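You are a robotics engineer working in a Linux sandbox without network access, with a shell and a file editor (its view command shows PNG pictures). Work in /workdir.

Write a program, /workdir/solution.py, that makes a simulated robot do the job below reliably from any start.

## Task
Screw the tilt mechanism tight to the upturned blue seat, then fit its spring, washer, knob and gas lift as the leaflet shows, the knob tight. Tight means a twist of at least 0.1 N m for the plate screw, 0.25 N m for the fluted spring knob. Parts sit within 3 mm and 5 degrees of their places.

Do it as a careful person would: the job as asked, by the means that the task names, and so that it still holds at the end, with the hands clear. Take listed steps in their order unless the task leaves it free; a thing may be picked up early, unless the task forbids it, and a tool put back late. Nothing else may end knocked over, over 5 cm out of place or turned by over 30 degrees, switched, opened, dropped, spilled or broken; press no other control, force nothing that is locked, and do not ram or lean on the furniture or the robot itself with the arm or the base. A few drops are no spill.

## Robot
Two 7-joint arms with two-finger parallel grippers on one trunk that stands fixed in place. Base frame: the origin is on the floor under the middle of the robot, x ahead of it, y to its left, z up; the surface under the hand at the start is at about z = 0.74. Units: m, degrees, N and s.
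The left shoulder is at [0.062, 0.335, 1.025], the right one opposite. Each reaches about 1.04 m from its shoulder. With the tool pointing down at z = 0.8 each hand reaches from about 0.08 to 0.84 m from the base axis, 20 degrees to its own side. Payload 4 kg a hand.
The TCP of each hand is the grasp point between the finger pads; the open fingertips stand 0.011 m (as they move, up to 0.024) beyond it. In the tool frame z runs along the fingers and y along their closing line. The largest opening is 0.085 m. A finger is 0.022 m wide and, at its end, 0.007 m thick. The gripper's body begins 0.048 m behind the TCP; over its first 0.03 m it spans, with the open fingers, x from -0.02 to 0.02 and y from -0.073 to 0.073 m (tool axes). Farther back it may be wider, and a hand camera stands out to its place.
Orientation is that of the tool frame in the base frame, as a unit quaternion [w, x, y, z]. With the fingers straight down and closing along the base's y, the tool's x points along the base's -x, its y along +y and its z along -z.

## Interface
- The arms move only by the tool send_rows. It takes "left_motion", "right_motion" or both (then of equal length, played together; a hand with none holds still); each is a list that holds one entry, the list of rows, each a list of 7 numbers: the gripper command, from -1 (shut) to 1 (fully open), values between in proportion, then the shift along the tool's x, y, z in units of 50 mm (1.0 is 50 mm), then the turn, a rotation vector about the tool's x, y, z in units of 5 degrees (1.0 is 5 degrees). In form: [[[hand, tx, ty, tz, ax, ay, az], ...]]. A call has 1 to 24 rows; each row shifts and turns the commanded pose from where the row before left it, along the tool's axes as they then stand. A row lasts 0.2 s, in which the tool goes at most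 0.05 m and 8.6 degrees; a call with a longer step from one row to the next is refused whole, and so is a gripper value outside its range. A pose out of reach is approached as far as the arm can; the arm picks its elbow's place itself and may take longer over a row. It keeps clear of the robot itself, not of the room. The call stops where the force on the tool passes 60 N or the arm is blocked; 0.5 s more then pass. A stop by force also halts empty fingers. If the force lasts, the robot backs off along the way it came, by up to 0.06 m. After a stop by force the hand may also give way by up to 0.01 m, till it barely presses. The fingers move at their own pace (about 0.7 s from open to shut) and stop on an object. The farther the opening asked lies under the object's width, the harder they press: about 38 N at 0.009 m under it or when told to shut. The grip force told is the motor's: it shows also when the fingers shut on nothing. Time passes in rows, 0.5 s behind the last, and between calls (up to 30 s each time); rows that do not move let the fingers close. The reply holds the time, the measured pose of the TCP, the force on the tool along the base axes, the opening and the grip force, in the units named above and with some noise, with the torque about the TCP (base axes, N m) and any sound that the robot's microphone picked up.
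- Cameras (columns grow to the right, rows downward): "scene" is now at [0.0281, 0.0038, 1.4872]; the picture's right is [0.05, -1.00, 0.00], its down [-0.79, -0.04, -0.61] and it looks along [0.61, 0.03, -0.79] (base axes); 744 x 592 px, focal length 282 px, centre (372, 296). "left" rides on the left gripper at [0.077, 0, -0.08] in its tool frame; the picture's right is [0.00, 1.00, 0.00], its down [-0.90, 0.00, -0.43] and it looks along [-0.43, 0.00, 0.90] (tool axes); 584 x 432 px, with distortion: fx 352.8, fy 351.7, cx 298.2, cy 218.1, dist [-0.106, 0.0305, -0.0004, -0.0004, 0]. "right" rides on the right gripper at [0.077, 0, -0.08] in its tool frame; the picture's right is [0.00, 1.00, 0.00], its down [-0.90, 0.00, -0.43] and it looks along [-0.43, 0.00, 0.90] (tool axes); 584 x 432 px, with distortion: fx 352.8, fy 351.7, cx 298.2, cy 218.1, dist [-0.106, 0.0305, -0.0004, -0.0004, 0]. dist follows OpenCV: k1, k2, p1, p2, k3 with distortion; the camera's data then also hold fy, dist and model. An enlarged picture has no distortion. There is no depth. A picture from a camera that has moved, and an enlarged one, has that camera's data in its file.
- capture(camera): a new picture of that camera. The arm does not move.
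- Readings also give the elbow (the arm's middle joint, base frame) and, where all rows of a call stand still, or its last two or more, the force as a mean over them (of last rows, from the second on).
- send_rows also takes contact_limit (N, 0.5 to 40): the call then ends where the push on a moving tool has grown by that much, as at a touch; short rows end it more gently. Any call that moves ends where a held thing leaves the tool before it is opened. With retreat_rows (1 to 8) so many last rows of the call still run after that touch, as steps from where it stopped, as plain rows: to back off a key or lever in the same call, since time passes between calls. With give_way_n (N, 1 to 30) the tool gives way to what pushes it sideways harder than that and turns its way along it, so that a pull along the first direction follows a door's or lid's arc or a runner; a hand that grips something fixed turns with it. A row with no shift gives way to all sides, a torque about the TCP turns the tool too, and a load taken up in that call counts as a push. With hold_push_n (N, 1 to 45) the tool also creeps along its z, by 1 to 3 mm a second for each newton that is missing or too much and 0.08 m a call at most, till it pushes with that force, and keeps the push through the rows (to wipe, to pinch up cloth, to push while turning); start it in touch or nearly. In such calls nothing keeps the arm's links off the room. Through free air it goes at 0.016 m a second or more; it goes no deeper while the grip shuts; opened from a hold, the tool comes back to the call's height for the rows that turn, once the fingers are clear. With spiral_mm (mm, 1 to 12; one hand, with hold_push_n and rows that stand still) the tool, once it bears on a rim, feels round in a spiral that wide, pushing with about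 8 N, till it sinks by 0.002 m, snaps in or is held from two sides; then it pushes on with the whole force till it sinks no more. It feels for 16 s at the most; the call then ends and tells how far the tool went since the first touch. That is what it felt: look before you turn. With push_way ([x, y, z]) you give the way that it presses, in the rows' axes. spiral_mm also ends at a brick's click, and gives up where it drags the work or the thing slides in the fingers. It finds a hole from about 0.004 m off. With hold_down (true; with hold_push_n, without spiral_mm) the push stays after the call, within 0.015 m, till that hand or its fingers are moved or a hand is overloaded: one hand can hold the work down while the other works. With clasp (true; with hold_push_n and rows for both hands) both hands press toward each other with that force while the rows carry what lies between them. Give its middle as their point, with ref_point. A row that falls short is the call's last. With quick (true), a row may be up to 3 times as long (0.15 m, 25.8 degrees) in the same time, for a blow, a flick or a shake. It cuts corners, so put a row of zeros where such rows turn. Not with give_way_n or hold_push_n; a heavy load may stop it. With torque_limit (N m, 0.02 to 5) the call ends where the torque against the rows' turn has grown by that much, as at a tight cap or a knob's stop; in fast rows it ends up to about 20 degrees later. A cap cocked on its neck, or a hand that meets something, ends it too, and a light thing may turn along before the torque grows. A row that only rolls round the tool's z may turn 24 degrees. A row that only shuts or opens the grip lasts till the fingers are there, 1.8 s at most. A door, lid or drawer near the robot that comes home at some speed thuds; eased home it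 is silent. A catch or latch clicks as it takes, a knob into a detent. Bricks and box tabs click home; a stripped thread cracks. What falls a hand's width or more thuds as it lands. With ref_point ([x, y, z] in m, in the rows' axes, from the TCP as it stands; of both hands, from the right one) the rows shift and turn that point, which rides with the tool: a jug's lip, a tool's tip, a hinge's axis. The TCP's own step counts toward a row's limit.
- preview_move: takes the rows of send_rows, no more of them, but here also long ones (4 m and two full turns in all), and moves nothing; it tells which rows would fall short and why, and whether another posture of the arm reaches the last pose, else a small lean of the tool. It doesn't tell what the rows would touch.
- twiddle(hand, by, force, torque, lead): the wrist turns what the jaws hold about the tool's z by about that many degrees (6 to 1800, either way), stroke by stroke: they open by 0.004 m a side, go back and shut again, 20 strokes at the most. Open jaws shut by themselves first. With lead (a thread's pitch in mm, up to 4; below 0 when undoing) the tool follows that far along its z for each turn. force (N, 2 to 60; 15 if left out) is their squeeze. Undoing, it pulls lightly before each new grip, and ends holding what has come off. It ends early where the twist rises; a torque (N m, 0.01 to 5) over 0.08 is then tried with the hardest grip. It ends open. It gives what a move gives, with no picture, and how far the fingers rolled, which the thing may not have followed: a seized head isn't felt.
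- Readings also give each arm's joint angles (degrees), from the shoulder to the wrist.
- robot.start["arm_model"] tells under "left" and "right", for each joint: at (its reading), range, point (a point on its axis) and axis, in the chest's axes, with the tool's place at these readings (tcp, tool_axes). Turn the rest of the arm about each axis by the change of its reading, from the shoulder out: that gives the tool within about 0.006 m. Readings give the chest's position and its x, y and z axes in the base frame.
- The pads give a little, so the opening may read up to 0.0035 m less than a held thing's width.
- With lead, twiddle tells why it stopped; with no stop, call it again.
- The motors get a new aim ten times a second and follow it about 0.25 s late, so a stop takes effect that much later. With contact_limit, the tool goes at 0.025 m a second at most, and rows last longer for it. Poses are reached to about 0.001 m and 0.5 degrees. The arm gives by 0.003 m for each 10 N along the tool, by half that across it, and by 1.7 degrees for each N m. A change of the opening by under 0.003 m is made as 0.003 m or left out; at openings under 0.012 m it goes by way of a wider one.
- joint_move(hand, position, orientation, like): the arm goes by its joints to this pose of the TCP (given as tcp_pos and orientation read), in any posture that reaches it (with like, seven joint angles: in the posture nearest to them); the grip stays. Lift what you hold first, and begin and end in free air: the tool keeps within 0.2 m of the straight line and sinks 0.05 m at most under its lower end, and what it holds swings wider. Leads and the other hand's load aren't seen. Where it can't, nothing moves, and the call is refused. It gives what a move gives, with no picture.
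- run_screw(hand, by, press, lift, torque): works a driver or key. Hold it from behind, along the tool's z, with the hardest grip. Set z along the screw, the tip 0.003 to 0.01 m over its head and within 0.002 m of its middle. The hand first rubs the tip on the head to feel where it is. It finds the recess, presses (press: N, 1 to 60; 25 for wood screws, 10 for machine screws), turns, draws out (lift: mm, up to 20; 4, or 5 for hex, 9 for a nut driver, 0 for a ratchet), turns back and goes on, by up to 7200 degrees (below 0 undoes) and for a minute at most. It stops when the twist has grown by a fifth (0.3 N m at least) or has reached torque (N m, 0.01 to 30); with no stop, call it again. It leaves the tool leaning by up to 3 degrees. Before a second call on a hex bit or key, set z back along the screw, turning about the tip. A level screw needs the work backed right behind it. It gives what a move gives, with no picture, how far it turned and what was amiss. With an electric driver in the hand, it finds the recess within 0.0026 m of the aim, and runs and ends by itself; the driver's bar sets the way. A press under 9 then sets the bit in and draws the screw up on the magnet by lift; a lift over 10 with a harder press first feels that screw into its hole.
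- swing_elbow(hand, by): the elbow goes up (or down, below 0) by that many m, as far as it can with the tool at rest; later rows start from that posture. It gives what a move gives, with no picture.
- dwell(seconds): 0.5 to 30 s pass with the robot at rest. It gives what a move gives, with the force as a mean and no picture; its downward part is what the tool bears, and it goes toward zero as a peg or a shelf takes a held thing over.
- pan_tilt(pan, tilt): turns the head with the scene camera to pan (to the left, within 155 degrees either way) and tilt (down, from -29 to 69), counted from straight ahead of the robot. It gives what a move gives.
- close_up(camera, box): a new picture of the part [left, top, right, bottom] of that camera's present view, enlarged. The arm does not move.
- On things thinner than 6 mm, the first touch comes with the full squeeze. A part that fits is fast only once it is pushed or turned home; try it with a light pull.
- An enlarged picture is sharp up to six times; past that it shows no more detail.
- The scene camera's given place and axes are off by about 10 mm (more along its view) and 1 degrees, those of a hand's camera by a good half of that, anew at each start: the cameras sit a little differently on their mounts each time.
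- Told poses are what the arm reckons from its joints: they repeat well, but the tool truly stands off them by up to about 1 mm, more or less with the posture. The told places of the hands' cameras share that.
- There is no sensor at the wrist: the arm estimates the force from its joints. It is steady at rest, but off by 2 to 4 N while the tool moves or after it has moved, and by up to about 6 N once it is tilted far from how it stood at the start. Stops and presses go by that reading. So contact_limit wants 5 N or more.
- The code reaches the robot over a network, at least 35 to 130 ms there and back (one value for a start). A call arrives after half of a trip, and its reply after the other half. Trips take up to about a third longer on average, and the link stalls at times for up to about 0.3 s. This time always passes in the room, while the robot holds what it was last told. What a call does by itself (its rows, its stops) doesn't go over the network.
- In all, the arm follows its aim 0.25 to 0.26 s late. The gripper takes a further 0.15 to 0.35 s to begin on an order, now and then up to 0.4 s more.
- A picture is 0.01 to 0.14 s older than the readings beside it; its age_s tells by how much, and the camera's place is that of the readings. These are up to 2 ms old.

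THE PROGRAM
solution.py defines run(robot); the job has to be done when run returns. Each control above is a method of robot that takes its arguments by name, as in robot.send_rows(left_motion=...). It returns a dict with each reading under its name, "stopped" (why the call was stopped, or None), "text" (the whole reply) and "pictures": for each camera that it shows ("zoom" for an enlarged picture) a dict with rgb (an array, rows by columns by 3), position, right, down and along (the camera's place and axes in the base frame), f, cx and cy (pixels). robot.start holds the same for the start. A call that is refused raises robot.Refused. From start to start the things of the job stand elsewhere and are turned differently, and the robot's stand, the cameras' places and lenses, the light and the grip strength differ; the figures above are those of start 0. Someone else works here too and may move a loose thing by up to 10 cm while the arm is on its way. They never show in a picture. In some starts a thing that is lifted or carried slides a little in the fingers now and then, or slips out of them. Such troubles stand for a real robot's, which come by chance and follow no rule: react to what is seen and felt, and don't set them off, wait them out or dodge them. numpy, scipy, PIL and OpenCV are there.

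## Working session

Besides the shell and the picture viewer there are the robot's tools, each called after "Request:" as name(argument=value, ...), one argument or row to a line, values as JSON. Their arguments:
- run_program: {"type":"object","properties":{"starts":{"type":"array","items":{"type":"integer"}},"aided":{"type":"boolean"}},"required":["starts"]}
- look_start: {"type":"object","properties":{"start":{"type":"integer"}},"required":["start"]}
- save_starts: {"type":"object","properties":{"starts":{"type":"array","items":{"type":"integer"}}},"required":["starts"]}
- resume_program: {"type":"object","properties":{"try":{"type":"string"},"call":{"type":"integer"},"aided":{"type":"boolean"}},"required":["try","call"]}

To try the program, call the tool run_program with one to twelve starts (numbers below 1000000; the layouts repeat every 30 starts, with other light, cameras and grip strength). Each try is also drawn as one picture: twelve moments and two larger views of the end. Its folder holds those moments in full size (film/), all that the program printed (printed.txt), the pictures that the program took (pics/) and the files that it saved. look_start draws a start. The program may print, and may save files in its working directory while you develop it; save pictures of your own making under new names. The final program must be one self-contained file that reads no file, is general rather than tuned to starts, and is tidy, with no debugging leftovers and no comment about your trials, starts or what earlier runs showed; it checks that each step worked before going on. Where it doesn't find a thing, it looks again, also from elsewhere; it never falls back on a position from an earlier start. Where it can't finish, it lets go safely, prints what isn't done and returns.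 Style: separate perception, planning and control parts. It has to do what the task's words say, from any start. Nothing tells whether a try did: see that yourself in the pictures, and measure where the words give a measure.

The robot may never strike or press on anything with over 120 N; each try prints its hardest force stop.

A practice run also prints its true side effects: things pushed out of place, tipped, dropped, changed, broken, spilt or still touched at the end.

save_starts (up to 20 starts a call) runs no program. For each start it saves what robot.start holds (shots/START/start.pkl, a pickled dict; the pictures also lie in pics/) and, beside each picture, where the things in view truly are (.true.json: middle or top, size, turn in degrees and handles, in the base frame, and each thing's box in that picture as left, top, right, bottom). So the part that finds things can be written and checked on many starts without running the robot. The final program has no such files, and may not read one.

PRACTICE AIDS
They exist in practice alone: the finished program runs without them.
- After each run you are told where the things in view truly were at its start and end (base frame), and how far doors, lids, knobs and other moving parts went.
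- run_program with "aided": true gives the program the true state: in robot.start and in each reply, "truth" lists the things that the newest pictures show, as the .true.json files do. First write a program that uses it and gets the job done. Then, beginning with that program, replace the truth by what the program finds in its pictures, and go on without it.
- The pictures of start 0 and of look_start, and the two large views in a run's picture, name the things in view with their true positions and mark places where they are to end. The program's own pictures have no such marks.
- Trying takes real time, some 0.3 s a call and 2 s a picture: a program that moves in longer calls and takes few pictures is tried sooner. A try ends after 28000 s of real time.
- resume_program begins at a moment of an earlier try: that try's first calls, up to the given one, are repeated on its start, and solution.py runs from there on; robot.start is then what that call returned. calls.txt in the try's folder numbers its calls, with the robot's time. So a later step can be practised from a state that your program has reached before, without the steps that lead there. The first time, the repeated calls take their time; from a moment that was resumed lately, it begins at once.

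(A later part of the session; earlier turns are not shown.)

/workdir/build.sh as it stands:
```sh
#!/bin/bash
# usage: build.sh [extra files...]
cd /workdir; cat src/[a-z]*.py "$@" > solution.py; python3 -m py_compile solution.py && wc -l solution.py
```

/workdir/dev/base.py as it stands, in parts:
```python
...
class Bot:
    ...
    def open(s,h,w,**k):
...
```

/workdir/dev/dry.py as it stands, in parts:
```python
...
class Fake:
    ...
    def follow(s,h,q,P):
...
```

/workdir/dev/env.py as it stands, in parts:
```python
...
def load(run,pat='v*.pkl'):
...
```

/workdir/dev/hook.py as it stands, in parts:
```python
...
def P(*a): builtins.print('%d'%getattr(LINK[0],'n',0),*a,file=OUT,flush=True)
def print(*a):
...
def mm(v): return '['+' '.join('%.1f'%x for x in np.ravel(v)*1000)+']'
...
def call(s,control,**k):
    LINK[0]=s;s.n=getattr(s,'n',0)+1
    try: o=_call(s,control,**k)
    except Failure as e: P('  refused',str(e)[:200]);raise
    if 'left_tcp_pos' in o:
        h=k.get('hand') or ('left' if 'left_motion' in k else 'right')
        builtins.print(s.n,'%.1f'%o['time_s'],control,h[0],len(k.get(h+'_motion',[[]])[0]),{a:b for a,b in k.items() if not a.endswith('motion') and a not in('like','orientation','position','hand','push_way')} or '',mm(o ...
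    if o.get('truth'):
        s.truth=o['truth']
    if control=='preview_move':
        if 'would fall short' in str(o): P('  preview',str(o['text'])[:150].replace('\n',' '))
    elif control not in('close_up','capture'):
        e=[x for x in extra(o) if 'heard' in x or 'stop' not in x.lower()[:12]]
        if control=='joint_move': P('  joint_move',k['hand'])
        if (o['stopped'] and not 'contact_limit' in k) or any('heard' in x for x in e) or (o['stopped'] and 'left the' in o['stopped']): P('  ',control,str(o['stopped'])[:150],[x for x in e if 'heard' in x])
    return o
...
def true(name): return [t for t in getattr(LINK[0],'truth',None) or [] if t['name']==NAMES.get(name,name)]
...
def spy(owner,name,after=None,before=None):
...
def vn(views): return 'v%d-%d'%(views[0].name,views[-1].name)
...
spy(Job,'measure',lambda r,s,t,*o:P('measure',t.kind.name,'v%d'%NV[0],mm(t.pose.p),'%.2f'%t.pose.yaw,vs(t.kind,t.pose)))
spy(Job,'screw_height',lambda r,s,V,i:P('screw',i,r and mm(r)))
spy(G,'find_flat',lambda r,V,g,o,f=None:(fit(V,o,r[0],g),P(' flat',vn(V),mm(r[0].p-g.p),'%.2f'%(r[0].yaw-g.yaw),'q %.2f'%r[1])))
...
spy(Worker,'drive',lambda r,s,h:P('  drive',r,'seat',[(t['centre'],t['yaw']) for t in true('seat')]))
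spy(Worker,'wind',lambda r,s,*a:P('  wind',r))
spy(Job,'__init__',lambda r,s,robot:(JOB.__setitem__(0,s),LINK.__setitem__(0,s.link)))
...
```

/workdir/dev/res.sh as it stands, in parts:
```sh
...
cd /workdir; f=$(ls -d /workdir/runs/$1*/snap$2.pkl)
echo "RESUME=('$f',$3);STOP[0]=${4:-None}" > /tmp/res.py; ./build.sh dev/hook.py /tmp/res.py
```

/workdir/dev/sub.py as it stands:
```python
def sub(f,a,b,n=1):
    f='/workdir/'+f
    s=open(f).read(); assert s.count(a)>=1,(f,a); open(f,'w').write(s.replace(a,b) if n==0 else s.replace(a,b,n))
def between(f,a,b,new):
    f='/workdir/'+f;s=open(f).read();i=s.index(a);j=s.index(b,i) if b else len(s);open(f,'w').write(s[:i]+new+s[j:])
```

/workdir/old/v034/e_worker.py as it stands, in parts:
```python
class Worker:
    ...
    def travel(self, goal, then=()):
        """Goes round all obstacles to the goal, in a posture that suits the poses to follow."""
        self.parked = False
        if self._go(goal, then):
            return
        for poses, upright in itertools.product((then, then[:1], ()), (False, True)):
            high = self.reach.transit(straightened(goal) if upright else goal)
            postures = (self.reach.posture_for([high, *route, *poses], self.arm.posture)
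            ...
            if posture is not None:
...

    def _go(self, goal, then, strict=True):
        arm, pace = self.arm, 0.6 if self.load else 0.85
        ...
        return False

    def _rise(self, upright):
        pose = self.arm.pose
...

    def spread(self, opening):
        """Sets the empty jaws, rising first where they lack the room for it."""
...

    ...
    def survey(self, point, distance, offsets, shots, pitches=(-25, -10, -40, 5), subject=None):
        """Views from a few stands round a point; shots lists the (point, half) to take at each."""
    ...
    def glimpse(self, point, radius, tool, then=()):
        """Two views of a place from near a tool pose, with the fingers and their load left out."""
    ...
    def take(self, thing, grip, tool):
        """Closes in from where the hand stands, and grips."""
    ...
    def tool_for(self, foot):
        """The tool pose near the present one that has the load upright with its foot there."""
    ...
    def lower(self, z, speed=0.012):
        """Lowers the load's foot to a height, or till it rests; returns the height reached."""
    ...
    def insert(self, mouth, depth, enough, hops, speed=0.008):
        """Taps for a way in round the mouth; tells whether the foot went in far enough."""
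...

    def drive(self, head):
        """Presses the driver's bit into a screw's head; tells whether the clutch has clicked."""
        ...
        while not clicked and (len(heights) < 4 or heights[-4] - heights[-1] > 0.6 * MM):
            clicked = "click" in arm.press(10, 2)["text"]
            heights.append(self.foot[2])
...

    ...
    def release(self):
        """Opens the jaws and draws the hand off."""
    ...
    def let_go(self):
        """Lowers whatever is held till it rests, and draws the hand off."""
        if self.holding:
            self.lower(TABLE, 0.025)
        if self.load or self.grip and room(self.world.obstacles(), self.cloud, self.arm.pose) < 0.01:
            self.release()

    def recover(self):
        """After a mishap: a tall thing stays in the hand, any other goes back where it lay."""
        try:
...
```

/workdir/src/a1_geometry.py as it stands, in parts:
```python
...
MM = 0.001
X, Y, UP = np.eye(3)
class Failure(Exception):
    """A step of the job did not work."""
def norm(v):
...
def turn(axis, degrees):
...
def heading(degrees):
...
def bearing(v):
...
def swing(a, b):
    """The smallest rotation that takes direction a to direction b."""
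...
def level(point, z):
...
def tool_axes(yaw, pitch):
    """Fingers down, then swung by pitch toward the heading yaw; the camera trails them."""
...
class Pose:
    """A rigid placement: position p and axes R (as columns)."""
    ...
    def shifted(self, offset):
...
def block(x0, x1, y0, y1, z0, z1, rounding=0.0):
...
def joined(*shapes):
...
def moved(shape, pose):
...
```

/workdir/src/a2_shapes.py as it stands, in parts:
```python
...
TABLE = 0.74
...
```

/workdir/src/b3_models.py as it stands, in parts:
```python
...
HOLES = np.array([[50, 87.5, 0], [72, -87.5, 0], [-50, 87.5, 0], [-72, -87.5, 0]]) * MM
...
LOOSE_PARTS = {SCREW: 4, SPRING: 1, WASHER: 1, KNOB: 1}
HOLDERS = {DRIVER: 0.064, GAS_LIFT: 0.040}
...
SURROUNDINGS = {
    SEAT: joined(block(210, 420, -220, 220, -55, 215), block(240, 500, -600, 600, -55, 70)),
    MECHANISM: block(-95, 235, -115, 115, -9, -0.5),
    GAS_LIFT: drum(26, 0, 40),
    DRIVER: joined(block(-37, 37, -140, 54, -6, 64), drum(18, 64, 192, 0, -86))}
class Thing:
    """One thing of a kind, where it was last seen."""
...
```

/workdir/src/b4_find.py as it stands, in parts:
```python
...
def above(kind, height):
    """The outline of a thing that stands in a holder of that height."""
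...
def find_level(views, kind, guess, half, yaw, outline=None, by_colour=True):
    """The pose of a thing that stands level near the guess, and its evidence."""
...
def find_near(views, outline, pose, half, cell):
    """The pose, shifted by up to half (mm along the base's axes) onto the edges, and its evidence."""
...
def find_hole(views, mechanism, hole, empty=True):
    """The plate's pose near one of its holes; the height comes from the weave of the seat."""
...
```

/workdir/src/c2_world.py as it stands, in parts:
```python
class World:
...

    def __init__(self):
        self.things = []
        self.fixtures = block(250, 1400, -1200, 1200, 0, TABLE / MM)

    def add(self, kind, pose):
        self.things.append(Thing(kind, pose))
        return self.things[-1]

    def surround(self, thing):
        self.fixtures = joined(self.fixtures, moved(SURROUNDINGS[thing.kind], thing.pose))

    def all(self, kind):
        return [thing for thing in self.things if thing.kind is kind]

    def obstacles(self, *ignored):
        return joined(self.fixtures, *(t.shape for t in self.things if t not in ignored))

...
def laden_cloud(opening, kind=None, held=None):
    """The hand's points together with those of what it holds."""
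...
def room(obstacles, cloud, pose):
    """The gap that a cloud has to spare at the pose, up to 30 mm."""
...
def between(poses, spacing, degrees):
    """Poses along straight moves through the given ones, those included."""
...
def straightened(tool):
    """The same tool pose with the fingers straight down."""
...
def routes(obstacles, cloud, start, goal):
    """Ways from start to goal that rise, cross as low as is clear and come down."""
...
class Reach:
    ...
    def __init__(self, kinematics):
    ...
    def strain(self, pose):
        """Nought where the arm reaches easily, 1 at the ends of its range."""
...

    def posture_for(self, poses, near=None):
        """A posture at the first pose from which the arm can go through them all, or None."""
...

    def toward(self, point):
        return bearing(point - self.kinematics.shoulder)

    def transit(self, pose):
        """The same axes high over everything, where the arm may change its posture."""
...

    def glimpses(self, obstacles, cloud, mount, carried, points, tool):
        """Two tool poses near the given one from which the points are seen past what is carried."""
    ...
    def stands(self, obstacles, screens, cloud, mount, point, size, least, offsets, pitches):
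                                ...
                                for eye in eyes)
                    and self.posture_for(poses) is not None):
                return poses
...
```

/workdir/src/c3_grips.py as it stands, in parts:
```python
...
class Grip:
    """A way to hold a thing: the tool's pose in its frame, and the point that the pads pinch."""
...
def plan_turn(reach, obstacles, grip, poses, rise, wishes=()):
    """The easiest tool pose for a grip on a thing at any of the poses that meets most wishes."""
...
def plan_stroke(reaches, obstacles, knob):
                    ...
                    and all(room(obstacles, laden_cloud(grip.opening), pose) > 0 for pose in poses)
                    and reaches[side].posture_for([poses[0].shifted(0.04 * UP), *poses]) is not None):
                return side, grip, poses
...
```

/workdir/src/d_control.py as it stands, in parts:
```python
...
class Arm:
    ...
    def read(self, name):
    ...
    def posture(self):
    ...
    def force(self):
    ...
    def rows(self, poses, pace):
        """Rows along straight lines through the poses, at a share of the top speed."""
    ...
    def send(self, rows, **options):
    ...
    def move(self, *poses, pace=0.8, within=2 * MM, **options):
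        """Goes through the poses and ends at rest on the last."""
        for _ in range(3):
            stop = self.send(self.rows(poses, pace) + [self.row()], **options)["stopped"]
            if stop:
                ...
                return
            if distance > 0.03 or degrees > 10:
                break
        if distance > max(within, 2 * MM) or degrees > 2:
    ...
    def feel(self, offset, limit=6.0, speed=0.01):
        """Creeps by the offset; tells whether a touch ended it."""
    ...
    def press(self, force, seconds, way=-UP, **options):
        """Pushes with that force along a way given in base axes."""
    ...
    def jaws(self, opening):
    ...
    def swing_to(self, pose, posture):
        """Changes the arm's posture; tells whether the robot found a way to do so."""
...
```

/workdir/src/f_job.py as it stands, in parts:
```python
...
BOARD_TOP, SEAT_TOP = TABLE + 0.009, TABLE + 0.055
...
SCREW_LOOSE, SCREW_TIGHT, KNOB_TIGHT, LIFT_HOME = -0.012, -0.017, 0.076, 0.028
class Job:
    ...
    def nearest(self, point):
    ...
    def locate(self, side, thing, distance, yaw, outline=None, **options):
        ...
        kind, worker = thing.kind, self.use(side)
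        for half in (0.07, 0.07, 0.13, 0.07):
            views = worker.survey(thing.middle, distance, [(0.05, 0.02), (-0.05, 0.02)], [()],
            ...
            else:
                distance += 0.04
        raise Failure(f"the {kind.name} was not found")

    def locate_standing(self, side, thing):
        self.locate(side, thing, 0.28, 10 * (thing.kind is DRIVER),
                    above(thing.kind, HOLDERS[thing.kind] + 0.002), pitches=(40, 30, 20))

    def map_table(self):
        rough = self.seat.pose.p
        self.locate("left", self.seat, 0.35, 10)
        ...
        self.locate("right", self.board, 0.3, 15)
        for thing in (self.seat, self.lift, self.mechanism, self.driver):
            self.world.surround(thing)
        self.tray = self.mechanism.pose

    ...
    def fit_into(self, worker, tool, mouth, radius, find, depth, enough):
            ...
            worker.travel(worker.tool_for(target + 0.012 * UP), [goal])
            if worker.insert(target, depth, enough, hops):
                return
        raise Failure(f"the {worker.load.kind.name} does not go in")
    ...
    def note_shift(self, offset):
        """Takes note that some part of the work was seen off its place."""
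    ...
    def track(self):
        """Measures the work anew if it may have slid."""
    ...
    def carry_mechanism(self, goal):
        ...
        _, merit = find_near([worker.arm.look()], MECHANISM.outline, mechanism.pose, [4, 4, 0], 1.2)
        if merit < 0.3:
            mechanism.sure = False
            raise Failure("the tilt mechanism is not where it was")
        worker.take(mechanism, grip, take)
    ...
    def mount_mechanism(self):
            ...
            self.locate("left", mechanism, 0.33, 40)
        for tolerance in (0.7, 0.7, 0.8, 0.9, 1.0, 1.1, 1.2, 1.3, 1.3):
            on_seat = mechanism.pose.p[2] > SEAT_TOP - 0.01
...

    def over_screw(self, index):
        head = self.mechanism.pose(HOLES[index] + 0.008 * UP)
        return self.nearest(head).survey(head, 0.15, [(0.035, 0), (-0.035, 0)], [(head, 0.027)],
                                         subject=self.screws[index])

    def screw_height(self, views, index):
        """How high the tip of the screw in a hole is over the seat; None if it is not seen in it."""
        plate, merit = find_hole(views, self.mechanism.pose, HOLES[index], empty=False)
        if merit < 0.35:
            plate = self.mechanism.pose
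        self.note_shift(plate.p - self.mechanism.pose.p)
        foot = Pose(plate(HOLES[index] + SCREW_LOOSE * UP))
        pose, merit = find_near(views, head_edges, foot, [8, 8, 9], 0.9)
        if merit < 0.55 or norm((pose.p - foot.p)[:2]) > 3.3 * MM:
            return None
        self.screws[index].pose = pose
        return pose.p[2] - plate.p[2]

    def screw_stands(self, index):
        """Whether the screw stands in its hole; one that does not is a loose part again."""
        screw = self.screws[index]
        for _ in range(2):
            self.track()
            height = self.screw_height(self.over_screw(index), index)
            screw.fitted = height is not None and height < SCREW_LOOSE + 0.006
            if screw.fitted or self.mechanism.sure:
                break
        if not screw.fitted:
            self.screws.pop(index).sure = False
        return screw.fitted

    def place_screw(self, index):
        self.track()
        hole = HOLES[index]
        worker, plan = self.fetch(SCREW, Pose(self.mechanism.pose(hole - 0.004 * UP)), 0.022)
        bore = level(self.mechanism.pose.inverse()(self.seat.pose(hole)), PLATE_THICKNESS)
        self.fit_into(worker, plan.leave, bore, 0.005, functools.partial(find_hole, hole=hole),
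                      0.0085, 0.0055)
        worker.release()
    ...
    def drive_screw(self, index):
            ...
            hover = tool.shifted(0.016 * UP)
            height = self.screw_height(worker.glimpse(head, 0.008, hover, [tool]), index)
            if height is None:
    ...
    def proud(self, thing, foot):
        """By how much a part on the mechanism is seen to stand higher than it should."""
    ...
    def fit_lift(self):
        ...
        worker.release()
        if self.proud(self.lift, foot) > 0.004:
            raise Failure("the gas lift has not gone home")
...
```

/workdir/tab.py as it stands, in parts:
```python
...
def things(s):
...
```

View /workdir/pics/s.png

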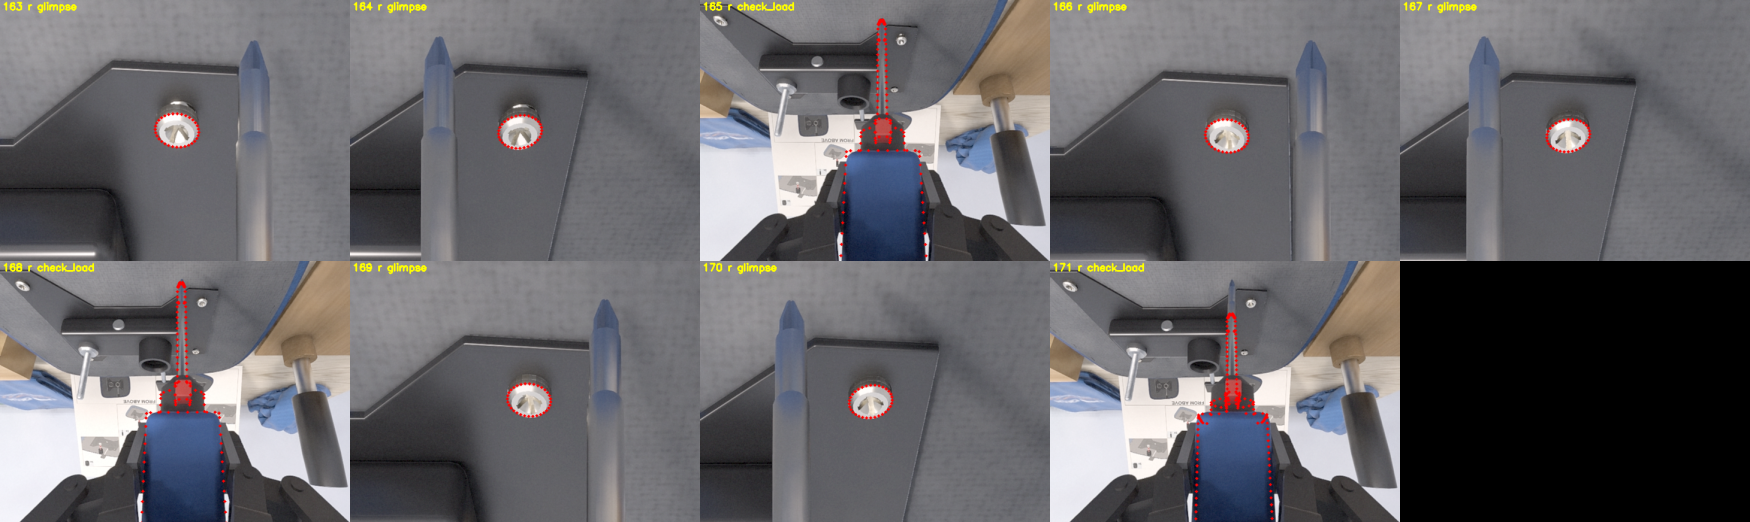

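```bash
cd /workdir && python3 - <<'EOF'
import pickle,numpy as np
for f in pickle.load(open('runs/034_start20/fits.pkl','rb')):
    if f[0] in (118,143,157,162,165,168,171): print(f[0],np.linalg.det(f[3][1]))
EOF
grep -H "left the\|has left\|thud" runs/0[23]*/out.txt | cut -c1-150 | head -20; sed -n 86,136p src/a1_geometry.py; grep -H " held " runs/03[34]*/out.txt | awk '{for(i=1;i<=NF;i++) if($i=="turn" && $(i+1)>2.5) print}' | cut -c6-150 | head -30
```

```text
118 0.9999999999999967
143 0.9999999802750426
157 0.9998705929358427
162 0.9988359391033578
165 0.9895721010239676
168 0.9099698114218502
171 0.4278020507860624
runs/020_start22/out.txt:   call 16 send_rows {} None ['heard: thud']
runs/031_start22/out.txt:330    send_rows stopped in row 11 (right hand): the held thing left the tool; the commanded pose is now the measured one ['h
runs/031_start22/out.txt:330 ## Mishap: the right arm was stopped: stopped in row 11 (right hand): the held thing left the tool; the commanded pose is
runs/033_start13/out.txt:865    send_rows stopped in row 1 (left hand): the held thing left the tool; the commanded pose is now the measured one []
runs/033_start22/out.txt:614    send_rows stopped in row 14 (right hand): the held thing left the tool; the commanded pose is now the measured one []
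runs/033_start22/out.txt:614 ## Mishap: the right arm was stopped: stopped in row 14 (right hand): the held thing left the tool; the commanded pose is
runs/033_start25/out.txt:1364    send_rows None ['heard: thud, thud']
runs/034_start25/out.txt:1014    send_rows stopped in row 8 (left hand): the held thing left the tool; the commanded pose is now the measured one []
runs/034_start25/out.txt:1014 ## Mishap: the left arm was stopped: stopped in row 8 (left hand): the held thing left the tool; the commanded pose is n
runs/034_start28/out.txt:1157    send_rows None ['heard: thud, thud']
class Pose:
    """A rigid placement: position p and axes R (as columns)."""

    def __init__(self, p=(0, 0, 0), R=None):
        self.p = np.array(p, float)
        self.R = np.eye(3) if R is None else np.array(R, float)

    def __matmul__(self, other):
        return Pose(self.p + self.R @ other.p, self.R @ other.R)

    def __call__(self, points):
        return np.asarray(points, float) @ self.R.T + self.p

    def inverse(self):
        return Pose(-self.R.T @ self.p, self.R.T)

    def shifted(self, offset):
        return Pose(self.p + offset, self.R)

    def turned(self, rotation, about):
        return Pose(about + rotation @ (self.p - about), rotation @ self.R)

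    def nudged(self, six):
        """This pose after a small shift and turn, both in its own axes."""
        return self @ Pose(six[:3], spin(six[3:6]))

    def gap(self, other):
        """Distance (m) and angle (degrees) to another pose."""
        return norm(other.p - self.p), np.degrees(norm(rotvec(self.R.T @ other.R)))

    def toward(self, other, share):
        return Pose(self.p + share * (other.p - self.p),
                    self.R @ spin(share * rotvec(self.R.T @ other.R)))

    @property
    def axis(self):
        return self.R[:, 2]

    @property
    def yaw(self):
        return bearing(self.R[:, 0])

    @property
    def tilt(self):
        return angle(self.axis, UP)

    def levelled(self):
        return Pose(self.p, swing(self.axis, UP) @ self.R)


# A shape is an array with a row for each of its solids: middle, axes, half sizes and the
033_start0/out.txt:341  held screw v72-72 foot [-0.0 -1.9 -0.1] turn 3.9 q 0.48 err [0.0 0.1 0.6] tilt 4/1
033_start0/out.txt:491  held screw v89-89 foot [5.2 1.4 -2.7] turn 16.0 q 0.53 err [3.3 0.5 -2.7] tilt 16/1
033_start0/out.txt:619  held screw v104-104 foot [-1.3 -3.7 -3.3] turn 11.8 q 0.49 err [0.3 -1.9 -4.1] tilt 12/1
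033_start0/out.txt:861  held screw v125-125 foot [-0.3 -1.8 0.4] turn 4.2 q 0.55 err [0.3 -2.9 0.9] tilt 4/1
033_start0/out.txt:949  held screw v137-137 foot [0.1 -0.1 0.3] turn 3.8 q 0.63 err [0.4 0.1 0.5] tilt 4/1
033_start13/out.txt:506  held screw v101-101 foot [0.4 -2.6 -4.0] turn 6.8 q 0.47 err [0.1 -0.8 -3.3] tilt 7/1
033_start13/out.txt:568  held screw v113-113 foot [1.3 -1.3 -0.2] turn 3.2 q 0.61 err [1.0 -0.6 -0.3] tilt 3/9
033_start13/out.txt:819  held screw v133-133 foot [2.2 1.9 -3.2] turn 9.6 q 0.48 err [1.4 0.2 -3.4] tilt 10/2
033_start20/out.txt:210  held screw v46-46 foot [-0.7 0.8 0.5] turn 3.9 q 0.55 err [0.9 0.5 0.2] tilt 4/3
033_start20/out.txt:403  held screw v70-70 foot [-3.0 -1.4 -3.0] turn 8.7 q 0.51 err [0.1 -0.7 -2.2] tilt 9/2
033_start22/out.txt:496  held screw v78-78 foot [-1.6 0.3 0.0] turn 3.3 q 0.59 err [-0.3 -0.6 -0.3] tilt 3/4
033_start22/out.txt:652  held screw v98-98 foot [1.9 -0.4 -0.3] turn 3.1 q 0.50 err [0.0 -1.1 0.1] tilt 3/3
033_start25/out.txt:249  held screw v54-54 foot [4.5 -4.5 5.4] turn 9.5 q 0.56 err [1.8 -1.2 4.9] tilt 9/11
033_start25/out.txt:317  held screw v64-64 foot [3.6 -0.2 4.1] turn 14.5 q 0.54 err [-1.7 0.4 2.7] tilt 14/14
033_start25/out.txt:481  held screw v84-84 foot [-2.4 4.8 -1.7] turn 16.3 q 0.51 err [-0.9 2.8 -2.0] tilt 16/2
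033_start28/out.txt:537  held screw v121-121 foot [7.5 -1.8 -0.8] turn 20.3 q 0.57 err [3.2 -0.7 -3.7] tilt 20/0
033_start28/out.txt:788  held screw v148-148 foot [0.1 1.4 0.1] turn 2.9 q 0.56 err [0.5 1.0 -0.9] tilt 3/2
033_start9/out.txt:719  held screw v107-107 foot [-0.3 2.1 -4.8] turn 6.5 q 0.53 err [0.5 0.5 -4.6] tilt 7/2
034_start0/out.txt:738  held screw v104-104 foot [1.5 0.5 0.4] turn 4.6 q 0.55 err [0.2 1.2 -0.3] tilt 5/4
034_start1/out.txt:2180  held screw v465-465 foot [0.9 2.9 2.7] turn 5.5 q 0.49 err [0.7 3.1 -0.2] tilt 6/2
034_start20/out.txt:1308  held electric driver v171-171 foot [-4.5 -0.4 34.3] turn 4.1 q 0.40 err [-6.6 0.4 -39.4] tilt 7/3
034_start20/out.txt:1348  held electric driver v176-176 foot [6.8 0.4 82.5] turn 32.6 q 0.28 err [-56.0 0.5 -11.4] tilt 39/98
034_start25/out.txt:218  held screw v48-48 foot [1.6 -1.8 0.1] turn 6.4 q 0.57 err [0.6 0.5 1.1] tilt 7/8
034_start25/out.txt:366  held screw v74-74 foot [2.3 -4.0 -0.0] turn 13.6 q 0.49 err [0.1 1.0 1.2] tilt 14/13
034_start5/out.txt:783  held screw v86-86 foot [0.3 2.1 0.1] turn 5.6 q 0.51 err [0.0 0.1 1.2] tilt 6/3
034_start5/out.txt:1244  held electric driver v143-143 foot [10.2 -0.7 -0.9] turn 4.5 q 0.60 err [-3.0 -0.3 -39.4] tilt 5/1
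034_start5/out.txt:1318  held electric driver v154-154 foot [-11.8 0.4 -9.9] turn 4.9 q 0.59 err [-8.6 -0.3 -41.9] tilt 0/3
```

```bash
cd /workdir && cat > /tmp/e.py <<'EOF'
exec(open('/workdir/dev/sub.py').read())
sub('src/a1_geometry.py','''        return Pose(-self.R.T @ self.p, self.R.T)
''','''        undo = np.linalg.inv(self.R)
        return Pose(-undo @ self.p, undo)
''')
f='src/c2_world.py'
between(f,'''    def __init__(self):
        self.things = []''','''    def all(self, kind):''','''    def __init__(self):
        self.things = []
        self.fixtures = {"table": block(250, 1400, -1200, 1200, 0, TABLE / MM)}

    def add(self, kind, pose):
        self.things.append(Thing(kind, pose))
        return self.things[-1]

    def surround(self, thing):
        self.fixtures[thing.kind.name] = moved(SURROUNDINGS[thing.kind], thing.pose)

''')
sub(f,'joined(self.fixtures, *(t.shape','joined(*self.fixtures.values(), *(t.shape')
between(f,'''    def posture_for(self, poses, near=None):''','''    def toward(self, point):''','''    def postures_for(self, poses, near=None):
        """Unlike postures at the first pose from which the arm can go through all, best first."""
        if max(self.strain(pose) for pose in poses) > 1:
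            return []
        postures = self.kinematics.postures(poses[0])
        postures = postures[self.kinematics.comfort(postures) > self.ENOUGH]
        if len(postures) == 0:
            return []
        comfort = self.kinematics.follow(postures, poses)[1]
        change = 0 if near is None else np.degrees(np.abs(postures - near).max(1))
        wrist_flipped = postures[:, 5] < 0
        chosen = []
        for k in np.argsort(change / 40 + 12 * wrist_flipped - np.minimum(comfort, 25)):
            if comfort[k] > self.ENOUGH and all(np.abs(postures[k] - q).max() > 1 for q in chosen):
                chosen.append(postures[k])
        return chosen[:4]

    def attains(self, pose, rise):
        """Whether the arm can come from high up to over the pose, and down to it."""
        return bool(self.postures_for([self.transit(pose), pose.shifted(rise * UP), pose]))

''')
between(f,'''    def transit(self, pose):''','''    def glimpses(''','''    def transit(self, pose, height=1.11):
        """The same axes high over everything, where the arm may change its posture."""
        wrist = self.kinematics.shoulder + 0.42 * heading(self.toward(pose.p))
        return Pose(level(wrist + self.kinematics.hand_length * pose.axis, height), pose.R)

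    def halts(self, tool, posture):
        """Poses at the tool's height, each with a posture, by way of which the arm may swing."""
        for axes, degrees in itertools.product((straightened(tool).R, tool.R), (0, 90, -90, 180)):
            pose = self.transit(Pose(tool.p, turn(UP, degrees) @ axes), max(tool.p[2], 1.11))
            yield from ((pose, other) for other in self.postures_for([pose], posture)[:1])

''')
sub(f,'and self.posture_for(poses) is not None):','and self.postures_for(poses)):')
sub('src/c3_grips.py','and reaches[side].posture_for([poses[0].shifted(0.04 * UP), *poses]) is not None):','and reaches[side].postures_for([poses[0].shifted(0.04 * UP), *poses])):')

f='src/d_control.py'
sub(f,'''        """Goes through the poses and ends at rest on the last."""
''','''        """Goes through the poses and ends at rest on the last."""
        borne = self.force[2]
''')
sub(f,'''            if distance > 0.03 or degrees > 10:
                break''','''            resting = self.force[2] - borne > 9 and self.pose.p[2] > poses[0].p[2] + MM
            if distance > 0.03 or degrees > 10 or resting:
                break''')

f='src/e_worker.py'
between(f,'''        for poses, upright in itertools''','''    def _go(self''','''        tall = self.load is not None and self.load.kind in HOLDERS
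        for height, poses in itertools.product((1.19, 1.11)[not tall:], (then, then[:1], ())):
            high = self.reach.transit(goal, height)
            for route in routes(self.obstacles, self.cloud, high, goal):
                postures = self.reach.postures_for([high, *route, *poses], self.arm.posture)
                if postures:
                    self._rise(height)
                    if self._swing(high, postures) and self._go(goal, (), strict=False):
                        return
        raise Failure(f"the {self.arm.side} arm finds no way")

''')
between(f,'''    def _rise(self, upright):''','''    def spread(''','''    def _rise(self, height):
        pose = self.arm.pose
        goals = [self.reach.transit(pose, height), Pose(level(pose.p, height), pose.R),
                 self.reach.transit(straightened(pose), height)]
        if pose.p[2] > height - 0.02 or any(self._go(goal, (), strict=False) for goal in goals):
            return
        for _ in range(3):
            pose = self.arm.pose
            self.arm.send(self.arm.rows([Pose(level(pose.p, height), pose.R)], 0.5), contact_limit=20)
        if self.arm.pose.p[2] < 1.03:
            raise Failure(f"the {self.arm.side} arm cannot rise")

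    def _swing(self, pose, postures):
        """Takes up one of the postures, by way of others if need be; tells whether it did."""
        halts = self.reach.halts(self.arm.pose, self.arm.posture)
        while not any(self.arm.swing_to(pose, posture) for posture in postures):
            if not any(self.arm.swing_to(*halt) for halt in halts):
                return False
        return True

''')
sub(f,'arm.press(10, 2)','arm.press(15, 2)')
sub(f,'''    def drive(self, head):''','''    def clear_depth(self, mouth, least, most):
        """How deep under the mouth the load's foot may go before the hand meets anything."""
        cloud, tool = laden_cloud(self.grip.opening), self.tool_for(mouth)
        depths = np.arange(least, most + 0.5 * MM, MM)
        blocked = [room(self.obstacles, cloud, tool.shifted(-depth * UP)) < MM for depth in depths[1:]]
        return depths[(blocked + [True]).index(True)]

    def set_upright(self, foot, head):
        """Centres a leaning screw's head over its foot between the jaws."""
        grip = Grip([0, 0, 21.6], tool_axes(0, 0), 3.0, 11, play=17)
        poses = [Pose(foot, turn(UP, bearing(head - foot) + a)) for a in (90, -90, 65, -65, 115, -115)]
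        tool = plan_turn(self.reach, self.obstacles_near(foot), grip, poses, 0.035)
        self.spread(grip.opening)
        self.travel(tool.shifted(0.03 * UP), [tool])
        self.grip = grip
        self.arm.move(tool.shifted(0.012 * UP), pace=0.3, within=0.5 * MM)
        self.arm.feel(-0.012 * UP, 7)
        self.arm.jaws(grip.width + 2.5 * MM)
        self.release()

    def drive(self, head):''')
sub(f,'''    def set_upright(self, foot, head):''','''    def set_upright(self, screw, foot):''')
sub(f,'bearing(head - foot)','bearing(screw.pose.p - foot)')
sub(f,'self.obstacles_near(foot)','self.world.obstacles(screw)')
sub(f,'''        if self.holding:
            self.lower(TABLE, 0.025)
''','''        if self.holding:
            tool = self.arm.pose
            if self.foot[2] > 0.95:
                over_source = Pose(level(self.source.p, tool.p[2]), tool.R)
                self.arm.send(self.arm.rows([over_source], 0.5), contact_limit=15)
            self.lower(TABLE, 0.025)
''')

f='src/f_job.py'
between(f,'''        for half in (0.07, 0.07, 0.13, 0.07):''','''            else:
                distance += 0.04''','''        for half, enough in ((0.07, 0.56), (0.07, 0.52), (0.13, 0.48), (0.07, 0.42)):
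            views = worker.survey(thing.middle, distance, [(0.05, 0.02), (-0.05, 0.02)], [()],
                                  subject=thing, **options)
            pose, merit = find_level(views, kind, thing.pose, half, yaw, outline)
            if merit > 0.42:
                shift, thing.pose = norm(pose.p - thing.pose.p), pose
                if shift < 0.05 and merit > enough:
                    thing.sure = True
                    return
''')
sub(f,'''                    above(thing.kind, HOLDERS[thing.kind] + 0.002), pitches=(40, 30, 20))
''','''                    above(thing.kind, HOLDERS[thing.kind] + 0.002), pitches=(40, 30, 20))
        if thing.pose.p[2] < SEAT_TOP:
            self.world.surround(thing)
''')
sub(f,'''        for thing in (self.seat, self.lift, self.mechanism, self.driver):
            self.world.surround(thing)
''','''        self.world.surround(self.seat)
        self.world.surround(self.mechanism)
''')
sub(f,'''            if worker.insert(target, depth, enough, hops):
''','''            if worker.insert(target, worker.clear_depth(target, enough + 3 * MM, depth), enough, hops):
''')
between(f,'''    def screw_height(self, views, index):''','''    def place_screw(''','''    def screw_height(self, views, index):
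        """How high the tip of the screw in a hole is over the seat; None if it is not seen in it."""
        plate, merit = find_hole(views, self.mechanism.pose, HOLES[index], empty=False)
        if merit < 0.35:
            plate = self.mechanism.pose
        feet = [pose(HOLES[index] + SCREW_LOOSE * UP) for pose in (plate, self.mechanism.pose)]
        pose, merit = find_near(views, head_edges, Pose(feet[0]), [8, 8, 9], 0.9)
        askew = min(norm((pose.p - foot)[:2]) for foot in feet)
        if askew > 2.8 * MM or norm((pose.p - feet[1])[:2]) > 3.5 * MM:
            self.note_shift(plate.p - self.mechanism.pose.p)
        if merit < 0.5 or askew > 6 * MM:
            return None, askew
        self.screws[index].pose = pose
        return pose.p[2] - plate.p[2], askew

    def screw_stands(self, index):
        """Whether the screw stands in its hole; one that does not is a loose part again."""
        screw = self.screws[index]
        for spread in (0.035, 0.025, 0.045):
            self.track()
            height, askew = self.screw_height(self.over_screw(index, spread), index)
            screw.fitted = height is not None and height < SCREW_LOOSE + 0.006
            if screw.fitted and askew < 2.8 * MM or not screw.fitted and spread < 0.03:
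                break
            if screw.fitted and self.mechanism.sure:
                foot = self.mechanism.pose(HOLES[index] + height * UP)
                self.nearest(foot).set_upright(screw, foot)
        if not screw.fitted:
            self.screws.pop(index).sure = False
        return screw.fitted

''')
sub(f,'''"""How high the tip of the screw in a hole is over the seat; None if it is not seen in it."""''','''"""How high a screw's tip is over the seat (None if unseen) and how far its head is aside."""''')
sub(f,'''    def over_screw(self, index):''','''    def over_screw(self, index, spread):''')
sub(f,'[(0.035, 0), (-0.035, 0)], [(head, 0.027)]','[(spread, 0), (-spread, 0)], [(head, 0.027)]')
sub(f,'''                      0.0085, 0.0055)''','''                      0.014, 0.0055)''')
sub(f,'''            height = self.screw_height(worker.glimpse(head, 0.008, hover, [tool]), index)''','''            height, _ = self.screw_height(worker.glimpse(head, 0.008, hover, [tool]), index)''')
sub(f,'''        if merit < 0.3:
            raise Failure(f"the {thing.kind.name} is not where it was")
        worker.take(thing, grip, tool)''','''        if merit < 0.42:
            raise Failure(f"the {thing.kind.name} is not where it was")
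        worker.take(thing, grip, tool)''')
sub(f,'''        if self.proud(self.lift, foot) > 0.004:''','''        if self.proud(self.lift, foot) > 0.006:''')
f='dev/hook.py'
sub(f,"P('screw',i,r and mm(r))","P('screw',i,r[0] and mm(r[0]),'askew',mm(r[1]))")
sub(f,"if control=='joint_move': P('  joint_move',k['hand'])","if control=='joint_move': P('  joint_move',k['hand'],np.round(o[k['hand']+'_joint angles']).astype(int))")
sub(f,"spy(Worker,'wind'","spy(Worker,'set_upright',lambda r,s,*a:P('  set upright'))\nspy(Worker,'wind'")
EOF
python3 /tmp/e.py && grep -n "posture_for" src/* dev/dry.py; grep -h "near take_standing" runs/03[34]*/out.txt | awk '{print $NF}' | sort | tr '\n' ' '; grep -h " level " runs/034*/out.txt | grep -v "gas lift" | awk '{for(i=1;i<=NF;i++) if($i=="q") print $3,$(i+1)}' | sort | awk '{a[$1]=a[$1]" "$2} END{for(k in a) print k,a[k]}'
```

```text
0.20 0.25 0.32 0.65 0.68 0.69 0.69 0.69 0.69 0.69 0.69 0.69 0.70 0.70 0.70 0.71 0.72 0.72 0.76 0.76 0.76 0.76 0.79 0.80 0.80 0.81 seat  0.73 0.75 0.75 0.75 0.75 0.76 0.76 0.76 0.77 0.77 0.78 0.78 0.80 0.80 0.80
parts  0.78 0.79 0.79 0.79 0.80 0.82 0.82 0.82 0.83 0.83 0.84 0.85
electric  0.65 0.66 0.66 0.66 0.66 0.66 0.66 0.67 0.67 0.67 0.67 0.67 0.67 0.68 0.68 0.68 0.68 0.68 0.68 0.69
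tilt  0.72 0.75 0.75 0.76 0.76 0.76 0.77 0.77 0.78 0.78 0.78 0.79
```

```bash
cd /workdir && sed -i 's/for tolerance in (0.7, 0.7, 0.8, 0.9, 1.0, 1.1, 1.2, 1.3, 1.3):/for tolerance in (0.8, 0.8, 0.9, 1.0, 1.0, 1.1, 1.2, 1.3, 1.3):/' src/f_job.py && cat dev/dryall.sh && grep -n "screw_height\|fixtures\|find_" dev/dry.py | cut -c1-200; (timeout 280 python3 dev/dry.py 3 2>&1 | tail -8) & (timeout 280 python3 dev/dry.py 10 2>&1 | tail -8); wait
```

```text
#!/bin/bash
cd /workdir; rm -f /tmp/dry/*; L=${@:-0 1 2 3 4 5 6 7 8 9 10 11 12 13 15 16 17 18 19 20 21 22 23 24 25 26 27 28 29}
echo $L | tr ' ' '\n' | xargs -P2 -I{} sh -c 'timeout 200 python3 dev/dry.py {} -v > /tmp/dry/{}.txt 2>&1'
cd /tmp/dry; for f in $(ls | sort -n); do grep -v "Done\|plan \|^  File\|^    [a-z~^]" $f | cut -c1-150 | awk '!s[substr($0,1,40)]++' | head -4; done
3 END pics 134 joint moves 10 [t=817 n=748 cpu=17]
10 END pics 144 joint moves 11 [t=762 n=744 cpu=25]
```

```bash
cd /workdir && cat dev/dry.py | cut -c1-220 | tail -50; ./build.sh dev/hook.py; cat > dev/sum.sh <<'EOF'
#!/bin/bash
# usage: sum.sh RUN
cd /workdir; for d in $(ls -d runs/$1_start* | sort -t t -k3 -n); do echo "== $d: $(grep -c refused $d/out.txt) refused, $(grep -c '  joint_move' $d/out.txt) swings, $(grep -c 'took tilt' $d/out.txt) carries, $(grep -c 'round.* q 0.[01]' $d/out.txt) false looks, drives $(grep '  drive' $d/out.txt | awk '{printf substr($3,1,1)}'), taps $(grep '  insert' $d/out.txt | awk '{printf "%s%s ",substr($3,1,1),$5}')"; grep "## [MGW]\|Traceback\|upright\|thud\|left the" $d/out.txt | cut -c1-130 | head -${2:-9}; tail -1 $d/out.txt | cut -c1-100; done
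EOF
chmod +x dev/sum.sh
```

```text
                if len(loc):
                    wd=0.058 if t.kind is MECHANISM else np.ptp(loc[:,1])
                    if wd>want: s.hold[h]=H=(t,s.pose[h].inverse()@t.pose,wd)
                    if t.kind is KNOB and t.pose.p[2]>.86: s.strokes+=1;s.torque=1.0*(s.strokes>3)
            s.op[h]=H[2] if H else want
            new=s.pose[h]@x;q,c=s.follow(h,s.q[h],[s.pose[h],new])
            if not c: builtins.print('  !! short',h,new.p,np.degrees(q));break
            if H and 'contact_limit' in k and new.p[2]<s.pose[h].p[2]:
                t=H[0];p=new@H[1];w=World();w.things=[u for u in TRUE if u is not t];m=TRUE[1].pose;rest=None
                low=p(t.kind.skin);low=low[low[:,2].argmin()]
                rest={MECHANISM:height_at(TRUE[0].shape,p.p)+.0003,DRIVER:.746 if p.p[1]<TRUE[0].pose.p[1]-.2 else .80,GAS_LIFT:.823}.get(t.kind)
                if rest is None: rest=.795+ON_STUD[t.kind] if t.kind in ON_STUD and norm((p.p-m(STUD_TOP))[:2])<.004 else .783 if t.kind is SCREW and norm((m(HOLES)-p.p)[:,:2]).min()<.003 else w.ground(low)
                if low[2]<rest: new=new.shifted((rest-low[2])*UP);stopped='touch'
            s.q[h],s.pose[h]=q,new
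            if H: H[0].pose=new@H[1]
            if stopped: break
        if 'hold_push_n' in k and H and H[0].kind is DRIVER: nearest_true(SCREW,H[0].pose.p).tight=1
        if 'torque_limit' in k and s.torque: stopped='torque'
        return s.reply(stopped,'heard: click' if 'hold_push_n' in k else '')
    def joint_move(s,hand,position,orientation,like):
        s.q[hand]=np.radians(like)[None];s.pose[hand]=Pose(position,Rotation.from_quat(np.roll(orientation,-1)).as_matrix());s.t+=5;s.jm+=1
        if s.hold[hand]: s.hold[hand][0].pose=s.pose[hand]@s.hold[hand][1]
        return s.reply()
    def dwell(s,seconds): s.t+=seconds;return s.reply()
    def pic(s,camera):
        if camera=='scene': return ST['pictures']['scene']
        c=s.pose[camera]@MOUNT
        return dict(rgb=NOISE,position=c.p,right=c.R[:,0],down=c.R[:,1],along=c.R[:,2],f=352.*NOISE.shape[1]/584,cx=NOISE.shape[1]/2,cy=NOISE.shape[0]/2)
    def capture(s,camera): s.pics+=1;return dict(s.reply(),pictures={camera:s.pic(camera)})
    def close_up(s,camera,box): s.pics+=1;s.n+=1;return dict(pictures={'zoom':s.pic(camera)},text='')
NOISE=np.random.default_rng(0).integers(60,90,(432,584,3) if REAL else (22,30,3)).astype(np.uint8)
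G=globals();robot=Fake()
def stub(name,f):
    real=G[name]
    def g(*a,**k):
        if REAL: real(*a,**k)
        return f(*a,**k)
    G[name]=g
exec(open('/workdir/dev/dry_stubs.py').read())
def print(*a):
    if VERB or not str(a[0]).startswith('Done'): builtins.print(S,*a,'[t=%d n=%d cpu=%d]'%(robot.t,robot.n,time.process_time()),flush=True)
_pf=plan_fitting
def plan_fitting(*a):
    r=_pf(*a)
    if VERB: print('  plan',r[0].side,r[0].thing.kind.name,round(r[0].thing.pose.tilt),r[1],round(r[0].cost,1),'w',round(r[0].grip.width*1000))
    return r
if '-p' in sys.argv:
    import cProfile,pstats;cProfile.run('run(robot)','/tmp/prof');pstats.Stats('/tmp/prof').sort_stats('cumtime').print_stats(32)
else: run(robot)
print('END pics',robot.pics,'joint moves',robot.jm)
2680 solution.py
```

```bash
cd /workdir && cat > /tmp/e.py <<'EOF'
exec(open('/workdir/dev/sub.py').read())
sub('dev/hook.py',"spy(Worker,'wind'","""SI=open('sight.txt','w')
def _si(r,V,k,*a):
    if k in LOOSE_PARTS:
        for p,sc in r:
            T=true(k.name);builtins.print(k.name,vn(V),'%.3f'%sc,'%.0f'%(1e3*min([norm((p(k.middle)-t['centre'])[:2]) for t in T],default=1)),mm(p.p),file=SI,flush=True)
spy(G,'likely_poses',_si)
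spy(Worker,'wind'""")
sub('dev/hook.py',"except Failure as e: P('  refused',str(e)[:200]);raise","except Failure as e: P('  refused',str(e)[:60],'like' in k and (np.round(s.readings[k['hand']+'_joint angles']).astype(int),np.round(k['like']).astype(int)));raise")
EOF
python3 /tmp/e.py; ./build.sh dev/hook.py
```

```text
2686 solution.py
```

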